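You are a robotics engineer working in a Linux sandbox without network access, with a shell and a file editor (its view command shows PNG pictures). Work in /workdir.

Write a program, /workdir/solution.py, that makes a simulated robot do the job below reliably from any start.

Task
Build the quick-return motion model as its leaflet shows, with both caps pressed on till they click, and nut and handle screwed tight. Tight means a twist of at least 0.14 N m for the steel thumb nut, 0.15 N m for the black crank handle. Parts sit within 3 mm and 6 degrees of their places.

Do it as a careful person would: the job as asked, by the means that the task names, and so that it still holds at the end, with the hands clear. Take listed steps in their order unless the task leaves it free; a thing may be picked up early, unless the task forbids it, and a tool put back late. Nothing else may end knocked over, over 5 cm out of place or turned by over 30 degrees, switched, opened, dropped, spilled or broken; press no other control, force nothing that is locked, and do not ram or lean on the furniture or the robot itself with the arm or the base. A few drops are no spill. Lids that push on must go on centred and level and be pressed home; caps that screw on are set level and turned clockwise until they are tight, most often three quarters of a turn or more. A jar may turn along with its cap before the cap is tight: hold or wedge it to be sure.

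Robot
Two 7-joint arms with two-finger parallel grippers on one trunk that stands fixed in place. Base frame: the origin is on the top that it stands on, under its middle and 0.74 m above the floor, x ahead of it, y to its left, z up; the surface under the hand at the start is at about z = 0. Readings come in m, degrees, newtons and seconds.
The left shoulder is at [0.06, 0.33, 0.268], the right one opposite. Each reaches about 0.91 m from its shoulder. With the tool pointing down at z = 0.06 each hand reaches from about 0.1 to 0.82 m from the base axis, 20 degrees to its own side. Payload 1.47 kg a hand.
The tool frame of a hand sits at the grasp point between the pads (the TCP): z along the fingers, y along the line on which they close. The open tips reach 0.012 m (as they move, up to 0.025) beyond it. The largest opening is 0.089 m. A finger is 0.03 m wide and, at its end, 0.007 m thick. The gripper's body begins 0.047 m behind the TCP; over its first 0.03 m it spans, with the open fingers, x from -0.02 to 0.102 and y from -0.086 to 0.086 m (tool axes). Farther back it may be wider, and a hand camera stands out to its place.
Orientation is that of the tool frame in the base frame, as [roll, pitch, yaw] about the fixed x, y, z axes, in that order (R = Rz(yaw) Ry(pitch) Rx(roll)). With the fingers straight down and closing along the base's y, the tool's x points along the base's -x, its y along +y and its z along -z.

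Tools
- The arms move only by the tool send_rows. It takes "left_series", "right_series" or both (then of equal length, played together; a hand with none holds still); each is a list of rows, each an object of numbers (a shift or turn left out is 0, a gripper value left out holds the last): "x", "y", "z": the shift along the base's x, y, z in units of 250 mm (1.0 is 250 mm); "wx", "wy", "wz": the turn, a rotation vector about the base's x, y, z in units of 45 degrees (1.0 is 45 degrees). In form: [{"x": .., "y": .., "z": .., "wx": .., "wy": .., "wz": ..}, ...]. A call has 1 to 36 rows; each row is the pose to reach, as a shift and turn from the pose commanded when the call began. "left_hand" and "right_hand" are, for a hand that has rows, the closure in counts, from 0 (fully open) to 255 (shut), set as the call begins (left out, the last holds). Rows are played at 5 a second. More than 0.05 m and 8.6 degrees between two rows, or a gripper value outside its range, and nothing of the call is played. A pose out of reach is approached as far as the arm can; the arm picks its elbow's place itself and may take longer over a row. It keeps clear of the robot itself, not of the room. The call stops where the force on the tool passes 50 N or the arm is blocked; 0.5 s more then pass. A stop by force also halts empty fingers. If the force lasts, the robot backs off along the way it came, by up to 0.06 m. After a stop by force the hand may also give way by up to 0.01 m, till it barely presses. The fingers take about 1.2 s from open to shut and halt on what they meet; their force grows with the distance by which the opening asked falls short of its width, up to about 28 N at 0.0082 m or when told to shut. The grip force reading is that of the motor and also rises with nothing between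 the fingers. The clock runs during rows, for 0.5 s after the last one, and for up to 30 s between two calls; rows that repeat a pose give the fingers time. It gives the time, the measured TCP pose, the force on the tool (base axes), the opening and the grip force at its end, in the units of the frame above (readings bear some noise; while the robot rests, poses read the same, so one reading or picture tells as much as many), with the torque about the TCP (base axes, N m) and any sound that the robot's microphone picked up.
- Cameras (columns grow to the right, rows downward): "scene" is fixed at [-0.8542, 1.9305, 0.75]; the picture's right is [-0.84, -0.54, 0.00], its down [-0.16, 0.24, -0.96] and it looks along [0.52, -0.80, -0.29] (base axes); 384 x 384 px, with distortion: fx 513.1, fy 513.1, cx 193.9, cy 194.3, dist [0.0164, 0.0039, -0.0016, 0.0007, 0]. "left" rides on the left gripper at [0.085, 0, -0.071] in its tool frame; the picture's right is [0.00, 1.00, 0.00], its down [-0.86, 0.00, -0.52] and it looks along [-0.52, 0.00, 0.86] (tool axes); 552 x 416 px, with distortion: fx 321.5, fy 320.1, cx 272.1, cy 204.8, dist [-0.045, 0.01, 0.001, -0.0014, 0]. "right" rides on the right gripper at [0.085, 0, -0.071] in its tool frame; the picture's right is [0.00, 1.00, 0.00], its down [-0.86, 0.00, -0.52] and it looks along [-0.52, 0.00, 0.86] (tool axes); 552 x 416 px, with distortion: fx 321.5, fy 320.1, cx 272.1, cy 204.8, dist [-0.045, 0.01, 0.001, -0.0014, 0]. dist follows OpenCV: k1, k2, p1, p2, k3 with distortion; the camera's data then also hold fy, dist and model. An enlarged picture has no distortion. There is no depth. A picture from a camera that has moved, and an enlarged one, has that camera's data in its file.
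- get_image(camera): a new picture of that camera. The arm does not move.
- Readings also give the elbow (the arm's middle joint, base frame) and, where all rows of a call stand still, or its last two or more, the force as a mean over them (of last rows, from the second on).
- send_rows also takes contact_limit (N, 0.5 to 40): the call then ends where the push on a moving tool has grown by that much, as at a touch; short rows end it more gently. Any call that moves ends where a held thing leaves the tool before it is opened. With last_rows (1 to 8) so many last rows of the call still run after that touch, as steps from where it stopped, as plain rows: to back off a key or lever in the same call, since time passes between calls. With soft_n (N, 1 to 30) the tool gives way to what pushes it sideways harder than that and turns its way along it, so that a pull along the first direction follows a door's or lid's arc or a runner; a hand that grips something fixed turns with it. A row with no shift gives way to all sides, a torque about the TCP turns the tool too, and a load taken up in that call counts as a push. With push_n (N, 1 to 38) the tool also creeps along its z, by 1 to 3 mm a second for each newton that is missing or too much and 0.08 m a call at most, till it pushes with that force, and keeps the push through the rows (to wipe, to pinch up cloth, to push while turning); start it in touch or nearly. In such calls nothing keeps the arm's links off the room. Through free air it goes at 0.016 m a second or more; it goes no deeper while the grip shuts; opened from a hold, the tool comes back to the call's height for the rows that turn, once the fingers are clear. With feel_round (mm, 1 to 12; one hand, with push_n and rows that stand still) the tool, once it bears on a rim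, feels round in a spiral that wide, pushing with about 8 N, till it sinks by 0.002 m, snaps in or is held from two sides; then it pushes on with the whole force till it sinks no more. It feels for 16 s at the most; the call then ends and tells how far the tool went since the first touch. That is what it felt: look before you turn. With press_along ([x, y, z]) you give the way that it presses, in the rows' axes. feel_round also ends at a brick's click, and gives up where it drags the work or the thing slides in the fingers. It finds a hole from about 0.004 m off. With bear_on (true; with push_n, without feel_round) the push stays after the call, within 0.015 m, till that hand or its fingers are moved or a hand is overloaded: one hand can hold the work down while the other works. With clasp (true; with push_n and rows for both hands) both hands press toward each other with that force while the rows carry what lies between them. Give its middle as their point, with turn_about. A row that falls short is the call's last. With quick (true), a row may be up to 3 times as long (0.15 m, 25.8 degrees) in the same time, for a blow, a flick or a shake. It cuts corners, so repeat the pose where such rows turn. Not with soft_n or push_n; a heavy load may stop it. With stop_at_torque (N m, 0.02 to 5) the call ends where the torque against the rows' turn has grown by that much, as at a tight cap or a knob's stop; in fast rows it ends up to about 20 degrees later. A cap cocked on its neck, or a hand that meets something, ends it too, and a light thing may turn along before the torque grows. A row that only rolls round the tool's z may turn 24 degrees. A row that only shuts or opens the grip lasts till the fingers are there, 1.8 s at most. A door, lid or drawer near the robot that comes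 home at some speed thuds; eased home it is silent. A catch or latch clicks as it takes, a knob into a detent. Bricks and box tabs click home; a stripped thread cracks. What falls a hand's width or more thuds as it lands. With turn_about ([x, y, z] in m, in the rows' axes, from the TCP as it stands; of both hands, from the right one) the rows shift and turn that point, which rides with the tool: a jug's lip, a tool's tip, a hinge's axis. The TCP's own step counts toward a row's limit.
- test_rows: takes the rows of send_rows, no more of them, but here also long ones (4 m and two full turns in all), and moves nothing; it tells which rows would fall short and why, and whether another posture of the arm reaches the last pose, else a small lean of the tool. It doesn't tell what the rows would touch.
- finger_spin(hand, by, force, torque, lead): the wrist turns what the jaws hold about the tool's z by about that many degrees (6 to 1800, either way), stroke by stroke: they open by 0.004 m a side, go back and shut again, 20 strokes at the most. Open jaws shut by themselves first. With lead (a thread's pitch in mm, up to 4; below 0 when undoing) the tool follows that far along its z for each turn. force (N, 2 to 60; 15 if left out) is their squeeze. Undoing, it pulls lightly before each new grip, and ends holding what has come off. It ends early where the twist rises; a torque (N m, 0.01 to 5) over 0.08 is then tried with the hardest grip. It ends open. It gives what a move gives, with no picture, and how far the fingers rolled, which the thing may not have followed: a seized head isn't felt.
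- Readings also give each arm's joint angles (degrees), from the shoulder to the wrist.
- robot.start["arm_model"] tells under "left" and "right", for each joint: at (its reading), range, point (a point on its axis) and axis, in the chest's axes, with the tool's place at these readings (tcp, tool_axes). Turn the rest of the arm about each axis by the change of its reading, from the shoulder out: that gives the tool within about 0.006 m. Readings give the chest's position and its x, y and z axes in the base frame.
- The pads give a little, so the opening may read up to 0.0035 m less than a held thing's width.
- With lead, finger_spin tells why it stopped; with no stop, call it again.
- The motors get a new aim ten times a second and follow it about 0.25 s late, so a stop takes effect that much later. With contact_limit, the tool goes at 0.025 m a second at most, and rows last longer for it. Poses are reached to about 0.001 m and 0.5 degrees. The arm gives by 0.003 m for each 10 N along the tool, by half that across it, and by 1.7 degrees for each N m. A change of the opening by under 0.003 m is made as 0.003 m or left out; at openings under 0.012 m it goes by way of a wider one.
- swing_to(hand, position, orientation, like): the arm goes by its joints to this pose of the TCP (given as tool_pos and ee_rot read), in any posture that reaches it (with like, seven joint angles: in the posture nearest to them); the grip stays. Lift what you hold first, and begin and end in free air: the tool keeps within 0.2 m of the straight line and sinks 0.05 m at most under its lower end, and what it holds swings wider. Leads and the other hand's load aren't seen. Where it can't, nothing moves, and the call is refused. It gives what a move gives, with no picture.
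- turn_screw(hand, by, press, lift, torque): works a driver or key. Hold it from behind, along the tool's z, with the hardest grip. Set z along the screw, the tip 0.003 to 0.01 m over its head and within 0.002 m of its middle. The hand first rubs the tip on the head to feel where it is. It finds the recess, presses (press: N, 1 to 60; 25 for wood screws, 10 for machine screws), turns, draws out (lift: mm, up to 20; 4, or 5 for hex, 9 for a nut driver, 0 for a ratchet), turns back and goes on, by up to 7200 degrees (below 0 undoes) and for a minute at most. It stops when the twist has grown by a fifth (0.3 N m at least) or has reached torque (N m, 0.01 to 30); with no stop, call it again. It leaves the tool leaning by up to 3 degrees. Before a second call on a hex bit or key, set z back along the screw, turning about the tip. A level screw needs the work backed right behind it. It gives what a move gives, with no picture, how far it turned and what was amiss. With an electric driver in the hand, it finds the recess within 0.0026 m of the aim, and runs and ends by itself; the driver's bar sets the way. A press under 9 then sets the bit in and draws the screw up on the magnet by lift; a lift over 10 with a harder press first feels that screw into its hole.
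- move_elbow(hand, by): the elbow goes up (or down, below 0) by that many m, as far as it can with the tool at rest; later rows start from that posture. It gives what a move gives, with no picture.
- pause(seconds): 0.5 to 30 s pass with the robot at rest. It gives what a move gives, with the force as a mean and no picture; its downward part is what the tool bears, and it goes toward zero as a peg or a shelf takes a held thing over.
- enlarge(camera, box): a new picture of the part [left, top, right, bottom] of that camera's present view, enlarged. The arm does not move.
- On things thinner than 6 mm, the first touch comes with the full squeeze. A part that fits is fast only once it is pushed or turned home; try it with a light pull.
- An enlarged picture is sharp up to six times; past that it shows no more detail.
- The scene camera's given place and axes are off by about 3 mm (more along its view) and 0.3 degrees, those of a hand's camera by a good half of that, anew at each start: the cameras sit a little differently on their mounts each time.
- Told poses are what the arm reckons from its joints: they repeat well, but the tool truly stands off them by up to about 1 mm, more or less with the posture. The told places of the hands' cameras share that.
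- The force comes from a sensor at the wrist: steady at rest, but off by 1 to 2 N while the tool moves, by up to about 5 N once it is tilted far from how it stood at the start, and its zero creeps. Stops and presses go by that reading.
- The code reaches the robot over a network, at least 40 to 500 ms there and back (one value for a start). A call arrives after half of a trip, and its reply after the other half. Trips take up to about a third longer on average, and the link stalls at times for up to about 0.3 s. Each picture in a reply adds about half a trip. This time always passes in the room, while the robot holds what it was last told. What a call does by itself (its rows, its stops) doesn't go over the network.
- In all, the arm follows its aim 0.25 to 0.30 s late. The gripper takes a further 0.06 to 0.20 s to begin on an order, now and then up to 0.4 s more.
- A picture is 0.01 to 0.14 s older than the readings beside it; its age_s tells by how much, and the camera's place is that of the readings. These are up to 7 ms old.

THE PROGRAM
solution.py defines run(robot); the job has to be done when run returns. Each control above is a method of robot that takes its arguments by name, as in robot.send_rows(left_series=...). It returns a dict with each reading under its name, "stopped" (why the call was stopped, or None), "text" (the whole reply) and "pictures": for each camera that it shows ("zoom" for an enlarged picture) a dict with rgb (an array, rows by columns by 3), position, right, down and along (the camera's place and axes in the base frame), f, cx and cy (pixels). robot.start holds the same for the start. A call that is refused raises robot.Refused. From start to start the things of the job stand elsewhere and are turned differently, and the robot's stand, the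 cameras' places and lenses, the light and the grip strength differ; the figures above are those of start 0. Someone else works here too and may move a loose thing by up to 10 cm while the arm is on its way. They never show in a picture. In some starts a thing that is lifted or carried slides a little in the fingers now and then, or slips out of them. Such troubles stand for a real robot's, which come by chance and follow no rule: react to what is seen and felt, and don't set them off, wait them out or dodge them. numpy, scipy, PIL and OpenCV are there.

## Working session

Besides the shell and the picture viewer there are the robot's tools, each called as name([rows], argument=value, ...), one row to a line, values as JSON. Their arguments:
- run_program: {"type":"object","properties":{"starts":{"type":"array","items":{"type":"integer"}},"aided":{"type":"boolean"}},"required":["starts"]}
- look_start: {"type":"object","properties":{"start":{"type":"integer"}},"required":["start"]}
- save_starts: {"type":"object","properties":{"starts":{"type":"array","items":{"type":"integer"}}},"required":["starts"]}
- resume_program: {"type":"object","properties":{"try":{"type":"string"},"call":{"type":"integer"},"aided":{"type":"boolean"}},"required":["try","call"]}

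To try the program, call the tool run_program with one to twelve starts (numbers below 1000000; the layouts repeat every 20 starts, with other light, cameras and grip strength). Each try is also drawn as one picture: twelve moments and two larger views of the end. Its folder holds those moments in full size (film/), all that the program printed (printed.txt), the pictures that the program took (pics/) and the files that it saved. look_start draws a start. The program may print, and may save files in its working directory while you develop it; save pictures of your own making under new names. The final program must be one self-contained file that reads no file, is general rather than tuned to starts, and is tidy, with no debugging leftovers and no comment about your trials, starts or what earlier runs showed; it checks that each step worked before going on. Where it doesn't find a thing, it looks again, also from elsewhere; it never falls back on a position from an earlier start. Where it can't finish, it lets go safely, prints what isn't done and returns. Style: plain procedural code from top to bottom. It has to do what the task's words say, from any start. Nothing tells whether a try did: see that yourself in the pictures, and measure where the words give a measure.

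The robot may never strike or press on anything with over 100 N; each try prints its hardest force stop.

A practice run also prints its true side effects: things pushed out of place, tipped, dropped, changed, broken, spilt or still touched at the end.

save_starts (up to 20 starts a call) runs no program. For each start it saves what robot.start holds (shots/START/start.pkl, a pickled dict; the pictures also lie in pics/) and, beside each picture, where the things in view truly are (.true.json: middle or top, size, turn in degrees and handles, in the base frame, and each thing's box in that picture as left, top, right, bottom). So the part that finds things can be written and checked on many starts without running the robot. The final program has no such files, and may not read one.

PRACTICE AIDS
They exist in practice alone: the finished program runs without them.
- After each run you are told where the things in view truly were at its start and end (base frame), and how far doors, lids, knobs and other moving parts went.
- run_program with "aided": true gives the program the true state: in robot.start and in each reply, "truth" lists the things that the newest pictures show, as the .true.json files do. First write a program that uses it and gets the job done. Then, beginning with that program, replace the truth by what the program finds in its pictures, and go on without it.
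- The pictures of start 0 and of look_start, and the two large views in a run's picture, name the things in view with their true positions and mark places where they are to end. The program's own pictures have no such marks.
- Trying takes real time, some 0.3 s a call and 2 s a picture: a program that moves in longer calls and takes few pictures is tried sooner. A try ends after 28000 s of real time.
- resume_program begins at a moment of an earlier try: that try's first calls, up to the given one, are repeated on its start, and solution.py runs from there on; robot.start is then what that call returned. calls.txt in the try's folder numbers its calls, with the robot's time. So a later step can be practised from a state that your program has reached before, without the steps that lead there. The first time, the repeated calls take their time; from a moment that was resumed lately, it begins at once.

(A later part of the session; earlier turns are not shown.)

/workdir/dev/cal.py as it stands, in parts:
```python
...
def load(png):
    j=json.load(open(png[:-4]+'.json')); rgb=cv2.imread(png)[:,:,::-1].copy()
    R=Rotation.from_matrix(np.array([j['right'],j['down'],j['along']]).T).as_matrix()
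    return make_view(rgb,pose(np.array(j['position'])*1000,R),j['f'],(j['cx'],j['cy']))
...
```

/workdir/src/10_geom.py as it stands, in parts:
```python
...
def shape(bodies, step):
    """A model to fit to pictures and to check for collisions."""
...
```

View /workdir/v/a.png

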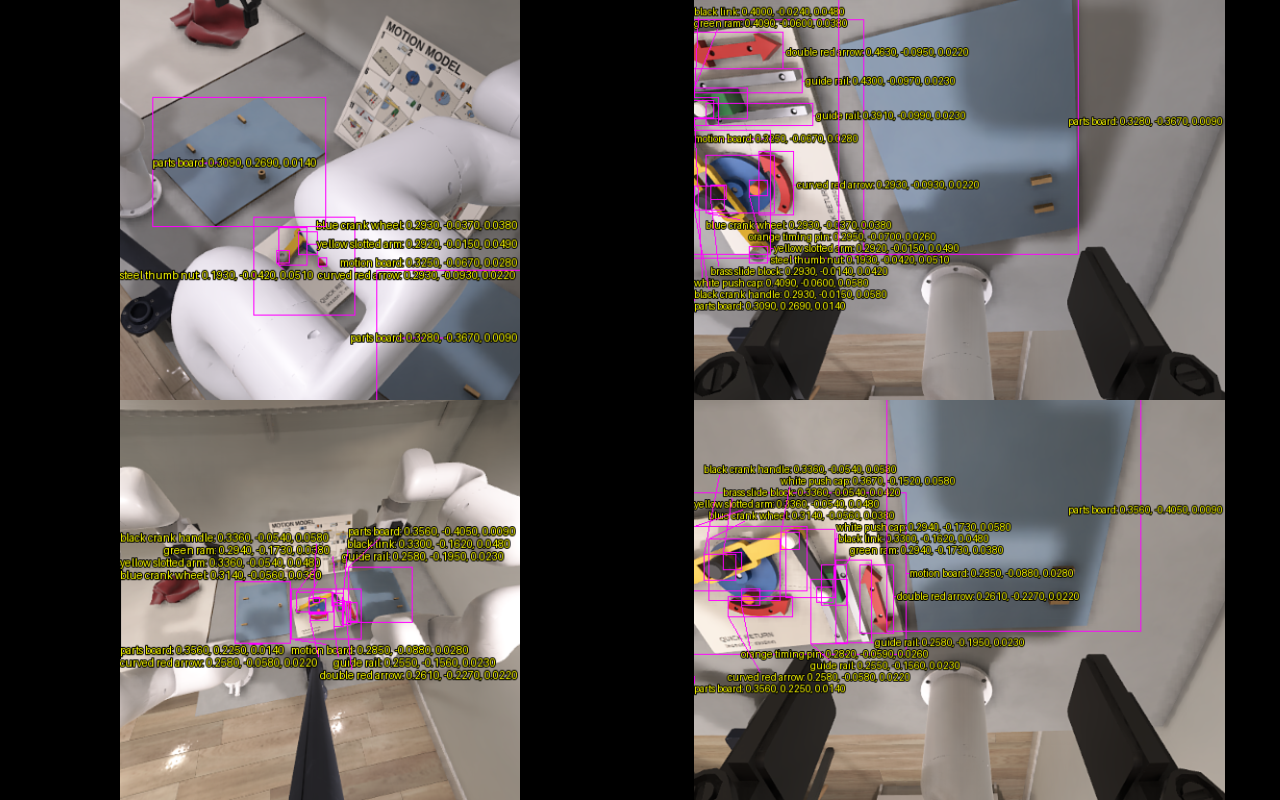

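run_program(starts=[221,224,225,227])

```text
start 221: the program ran to its end; ended at 1722 s after 820 calls; force stops 0; side effects: none; picture: runs/081_start221/film.png
truly, at the start (base frame, m): motion board middle [0.281, 0.054, 0.028], turned -87.0 degrees; blue crank wheel middle [0.206, 0.369, 0.027], turned -8.0 degrees; orange timing pin middle [0.359, 0.287, 0.026], turned -138.0 degrees; yellow slotted arm middle [0.457, 0.437, 0.02], turned -28.0 degrees; brass slide block middle [0.29, 0.29, 0.013], turned -7.0 degrees; guide rail middle [0.343, -0.209, 0.015], turned 11.0 degrees; guide rail middle [0.487, -0.375, 0.006], turned -93.0 degrees; green ram middle [0.474, -0.255, 0.03], turned -89.0 degrees; curved red arrow middle [0.257, -0.189, 0.014], turned -135.0 degrees; double red arrow middle [0.345, -0.363, 0.014], turned -173.0 degrees; white push cap middle [0.226, 0.234, 0.007], turned -50.0 degrees; white push cap middle [0.478, 0.393, 0.015], turned 177.0 degrees; steel thumb nut middle [0.428, 0.36, 0.015], turned 112.0 degrees; black crank handle middle [0.333, 0.384, 0.019], turned 106.0 degrees; motion model leaflet middle [0.624, 0.04, 0.133], turned -90.0 degrees; parts board middle [0.323, 0.41, 0.014], turned -81.0 degrees
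truly, at the end (base frame, m): motion board middle [0.281, 0.054, 0.028], turned -87.0 degrees; blue crank wheel middle [0.311, 0.085, 0.038], turned -87.0 degrees; orange timing pin middle [0.278, 0.083, 0.026], turned -143.0 degrees; yellow slotted arm middle [0.333, 0.087, 0.049], turned -74.0 degrees; brass slide block middle [0.333, 0.087, 0.042], turned -73.0 degrees; guide rail middle [0.248, -0.012, 0.023], turned -87.0 degrees; guide rail middle [0.251, -0.052, 0.023], turned -87.0 degrees; green ram middle [0.289, -0.031, 0.038], turned -87.0 degrees; black link middle [0.325, -0.021, 0.048], turned 15.0 degrees; curved red arrow middle [0.254, 0.085, 0.022], turned -87.0 degrees; double red arrow middle [0.252, -0.084, 0.022], turned -87.0 degrees; white push cap middle [0.361, -0.012, 0.058], turned -68.0 degrees; white push cap middle [0.289, -0.031, 0.058], turned 119.0 degrees; steel thumb nut middle [0.305, 0.185, 0.051], turned -128.0 degrees; black crank handle middle [0.333, 0.087, 0.058], turned 40.0 degrees; parts board middle [0.323, 0.41, 0.014], turned -81.0 degrees
The model is built: both caps clicked, and the nut and the handle are tight.

start 224: the program ran to its end; ended at 1120 s after 617 calls; force stops 0; side effects: none; picture: runs/081_start224/film.png
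truly, at the start (base frame, m): motion board middle [0.323, -0.036, 0.028], turned -88.0 degrees; blue crank wheel middle [0.19, 0.212, 0.026], turned -122.0 degrees; orange timing pin middle [0.414, 0.269, 0.026], turned -156.0 degrees; yellow slotted arm middle [0.317, 0.374, 0.026], turned 36.0 degrees; brass slide block middle [0.458, 0.178, 0.013], turned -11.0 degrees; guide rail middle [0.488, -0.456, 0.015], turned -6.0 degrees; guide rail middle [0.266, -0.401, 0.015], turned -91.0 degrees; green ram middle [0.297, -0.238, 0.03], turned -21.0 degrees; black link middle [0.253, -0.434, 0.021], turned -2.0 degrees; curved red arrow middle [0.379, -0.351, 0.014], turned 100.0 degrees; double red arrow middle [0.305, -0.496, 0.012], turned -108.0 degrees; white push cap middle [0.495, 0.168, 0.015], turned -124.0 degrees; white push cap middle [0.286, 0.167, 0.015], turned 116.0 degrees; steel thumb nut middle [0.347, 0.228, 0.015], turned 163.0 degrees; black crank handle middle [0.467, 0.352, 0.019], turned -49.0 degrees; motion model leaflet middle [0.63, -0.038, 0.133], turned -90.0 degrees
truly, at the end (base frame, m): motion board middle [0.323, -0.036, 0.028], turned -88.0 degrees; blue crank wheel middle [0.355, -0.005, 0.038], turned -90.0 degrees; orange timing pin middle [0.322, -0.006, 0.026], turned -145.0 degrees; yellow slotted arm middle [0.377, -0.004, 0.049], turned -76.0 degrees; brass slide block middle [0.377, -0.005, 0.042], turned -75.0 degrees; guide rail middle [0.291, -0.141, 0.023], turned 92.0 degrees; guide rail middle [0.29, -0.101, 0.023], turned -88.0 degrees; green ram middle [0.33, -0.12, 0.038], turned -88.0 degrees; black link middle [0.366, -0.112, 0.048], turned 13.0 degrees; curved red arrow middle [0.298, -0.004, 0.022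], turned -89.0 degrees; double red arrow middle [0.292, -0.173, 0.022], turned -88.0 degrees; white push cap middle [0.33, -0.12, 0.058], turned -122.0 degrees; white push cap middle [0.402, -0.103, 0.058], turned 88.0 degrees; steel thumb nut middle [0.351, 0.095, 0.051], turned 124.0 degrees; black crank handle middle [0.377, -0.005, 0.058], turned -103.0 degrees; parts board middle [0.341, -0.36, 0.009], turned -92.0 degrees
The model is built: both caps clicked, and the nut and the handle are tight.

start 225: the program ran to its end; ended at 1253 s after 690 calls; force stops 0; side effects: none; picture: runs/081_start225/film.png
truly, at the start (base frame, m): motion board middle [0.271, -0.044, 0.028], turned -89.0 degrees; blue crank wheel middle [0.282, 0.282, 0.027], turned -91.0 degrees; orange timing pin middle [0.513, 0.258, 0.026], turned -29.0 degrees; yellow slotted arm middle [0.269, 0.392, 0.025], turned 13.0 degrees; brass slide block middle [0.194, 0.253, 0.011], turned -42.0 degrees; guide rail middle [0.33, -0.29, 0.015], turned 157.0 degrees; guide rail middle [0.318, -0.395, 0.015], turned -94.0 degrees; green ram middle [0.437, -0.481, 0.03], turned -71.0 degrees; double red arrow middle [0.491, -0.351, 0.012], turned -148.0 degrees; white push cap middle [0.541, 0.316, 0.007], turned -179.0 degrees; white push cap middle [0.287, 0.152, 0.007], turned 6.0 degrees; steel thumb nut middle [0.375, 0.277, 0.015], turned 91.0 degrees; black crank handle middle [0.467, 0.359, 0.019], turned -98.0 degrees; motion model leaflet middle [0.619, -0.073, 0.133], turned -90.0 degrees; parts board middle [0.321, -0.36, 0.009], turned -91.0 degrees; parts board middle [0.356, 0.319, 0.014], turned -88.0 degrees
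truly, at the end (base frame, m): motion board middle [0.27, -0.044, 0.028], turned -89.0 degrees; blue crank wheel middle [0.302, -0.014, 0.038], turned -89.0 degrees; orange timing pin middle [0.269, -0.014, 0.026], turned -35.0 degrees; yellow slotted arm middle [0.324, -0.013, 0.049], turned -76.0 degrees; brass slide block middle [0.324, -0.014, 0.042], turned 105.0 degrees; guide rail middle [0.237, -0.149, 0.023], turned 91.0 degrees; guide rail middle [0.236, -0.109, 0.023], turned -89.0 degrees; green ram middle [0.275, -0.128, 0.038], turned -89.0 degrees; black link middle [0.312, -0.12, 0.048], turned 12.0 degrees; curved red arrow middle [0.245, -0.012, 0.022], turned -89.0 degrees; double red arrow middle [0.237, -0.181, 0.022], turned -89.0 degrees; white push cap middle [0.275, -0.128, 0.058], turned 124.0 degrees; white push cap middle [0.348, -0.113, 0.058], turned -27.0 degrees; steel thumb nut middle [0.3, 0.086, 0.051], turned 50.0 degrees; black crank handle middle [0.324, -0.014, 0.058], turned -166.0 degrees; parts board middle [0.356, 0.319, 0.014], turned -88.0 degrees
The model is built: both caps clicked, and the nut and the handle are tight.

start 227: the program ran to its end; ended at 1126 s after 621 calls; force stops 0; side effects: none; picture: runs/081_start227/film.png
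truly, at the start (base frame, m): motion board middle [0.322, -0.041, 0.028], turned -173.0 degrees; blue crank wheel middle [0.187, 0.228, 0.027], turned 158.0 degrees; orange timing pin middle [0.454, 0.215, 0.026], turned -177.0 degrees; yellow slotted arm middle [0.24, 0.428, 0.02], turned -1.0 degrees; brass slide block middle [0.403, 0.172, 0.013], turned -77.0 degrees; guide rail middle [0.355, -0.493, 0.013], turned 111.0 degrees; guide rail middle [0.284, -0.303, 0.015], turned -90.0 degrees; green ram middle [0.185, -0.361, 0.027], turned 89.0 degrees; black link middle [0.271, -0.433, 0.021], turned 0.0 degrees; curved red arrow middle [0.413, -0.355, 0.014], turned -128.0 degrees; double red arrow middle [0.519, -0.454, 0.013], turned -12.0 degrees; white push cap middle [0.461, 0.395, 0.015], turned 174.0 degrees; white push cap middle [0.303, 0.27, 0.015], turned -31.0 degrees; steel thumb nut middle [0.399, 0.333, 0.015], turned -64.0 degrees; black crank handle middle [0.474, 0.346, 0.019], turned -71.0 degrees; motion model leaflet middle [0.622, 0.019, 0.133], turned -93.0 degrees
truly, at the end (base frame, m): motion board middle [0.322, -0.041, 0.028], turned -173.0 degrees; blue crank wheel middle [0.355, -0.07, 0.038], turned -175.0 degrees; orange timing pin middle [0.352, -0.037, 0.026], turned 130.0 degrees; yellow slotted arm middle [0.359, -0.092, 0.049], turned -160.0 degrees; brass slide block middle [0.357, -0.092, 0.042], turned -160.0 degrees; guide rail middle [0.254, -0.013, 0.023], turned -173.0 degrees; guide rail middle [0.215, -0.018, 0.023], turned 7.0 degrees; green ram middle [0.239, -0.055, 0.038], turned -174.0 degrees; black link middle [0.25, -0.091, 0.048], turned 108.0 degrees; curved red arrow middle [0.351, -0.013,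 0.022], turned -173.0 degrees; double red arrow middle [0.183, -0.023, 0.022], turned -173.0 degrees; white push cap middle [0.239, -0.055, 0.058], turned 92.0 degrees; white push cap middle [0.262, -0.126, 0.058], turned -54.0 degrees; steel thumb nut middle [0.455, -0.057, 0.051], turned -113.0 degrees; black crank handle middle [0.357, -0.091, 0.058], turned -133.0 degrees; parts board middle [0.356, -0.355, 0.009], turned -90.0 degrees
The model is built: both caps clicked, and the nut and the handle are tight.
```

```bash
cd /workdir; python3 - <<'E'
import glob,json,cv2,numpy as np
rows=[]
for run,P in (('080_start218',(0.391,0.012,0.058)),('080_start236',(0.305,0.044,0.051))):
    fs=sorted(glob.glob(f'runs/{run}/pics/*_zoom.json'),key=lambda f:int(f.split('/')[-1].split('_')[0]))
    calls=[int(l.split()[0]) for l in open(f'runs/{run}/calls.txt') if l.split()[3]=='enlarge']; ims=[]
    for c,f in zip(calls,fs):
        d=json.load(open(f)); q=np.array(P)-d['position']; z=q@d['along']
        u=d['f']*(q@d['right'])/z+d['cx']; v=d['f']*(q@d['down'])/z+d['cy']
        if z>0 and 0<u<552 and 0<v<416:
            im=cv2.imread(f.replace('.json','.png'))[:416]; cv2.circle(im,(int(u),int(v)),8,(0,0,255),2); cv2.putText(im,f'{run[-3:]} call {c}',(3,26),0,0.9,(0,255,255),2); ims.append(cv2.resize(im,(414,312)))
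    rows.append(np.hstack(ims[-3:]))
cv2.imwrite('v/a.png',np.vstack(rows))
E
cmp solution.py bak/solution_final_d.py && cmp solution.py runs/081_start227/solution.py && echo "tested file in place"; grep -n "open(\|pickle\|DEV\|truth" solution.py | head; cat runs/08[01]_start*/printed.txt | sort | uniq -c
```

```text
tested file in place
     12 The model is built: both caps clicked, and the nut and the handle are tight.
```

View /workdir/v/a.png

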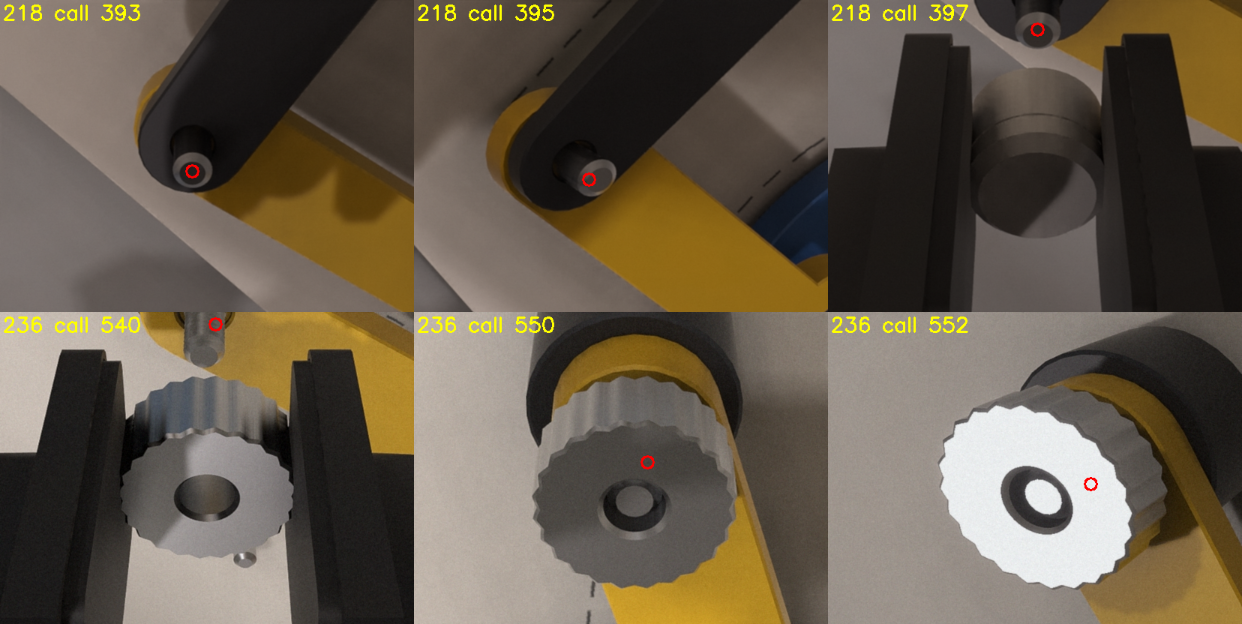

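```bash
cd /workdir; ls runs/080_start218/film; python3 - <<'E'
import glob,cv2,numpy as np
fs=sorted(glob.glob('runs/080_start218/film/*.png'))[7:11]
ims=[]
for f in fs:
    im=cv2.imread(f); h,w=im.shape[:2]; c=cv2.resize(im[int(.3*h):int(.8*h),int(.28*w):int(.78*w)],(400,400),interpolation=cv2.INTER_CUBIC); cv2.putText(c,f.split('/')[-1],(3,22),0,0.7,(0,0,255),2); ims.append(c)
cv2.imwrite('v/a.png',np.hstack(ims))
E
```

```text
00_0s.png
01_34s.png
02_105s.png
03_134s.png
04_193s.png
05_271s.png
06_373s.png
07_516s.png
08_733s.png
09_891s.png
10_1095s.png
11_1245s.png
```

View /workdir/v/a.png

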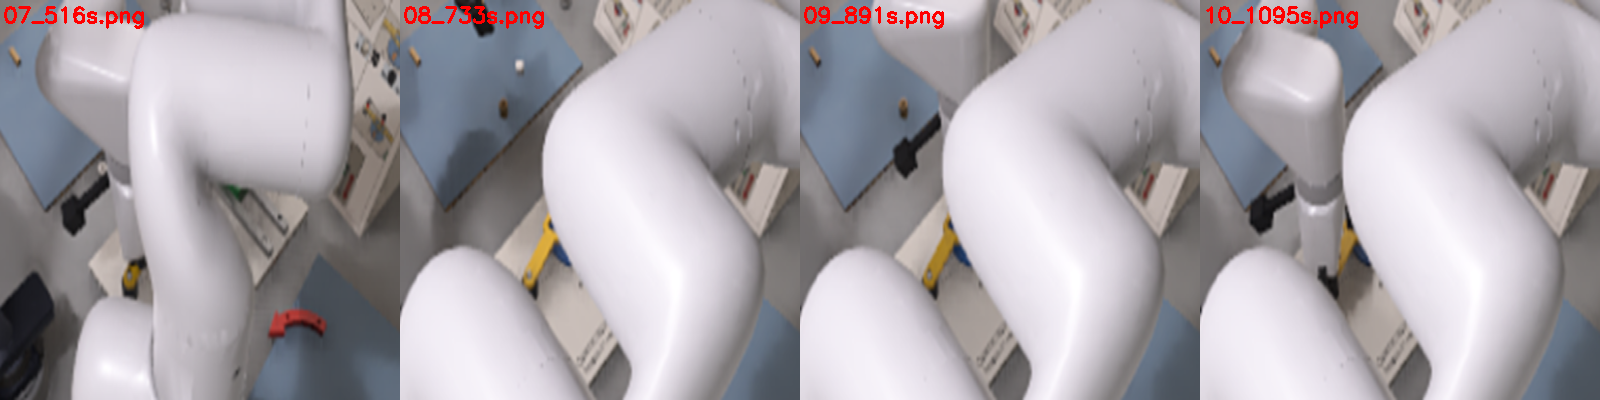

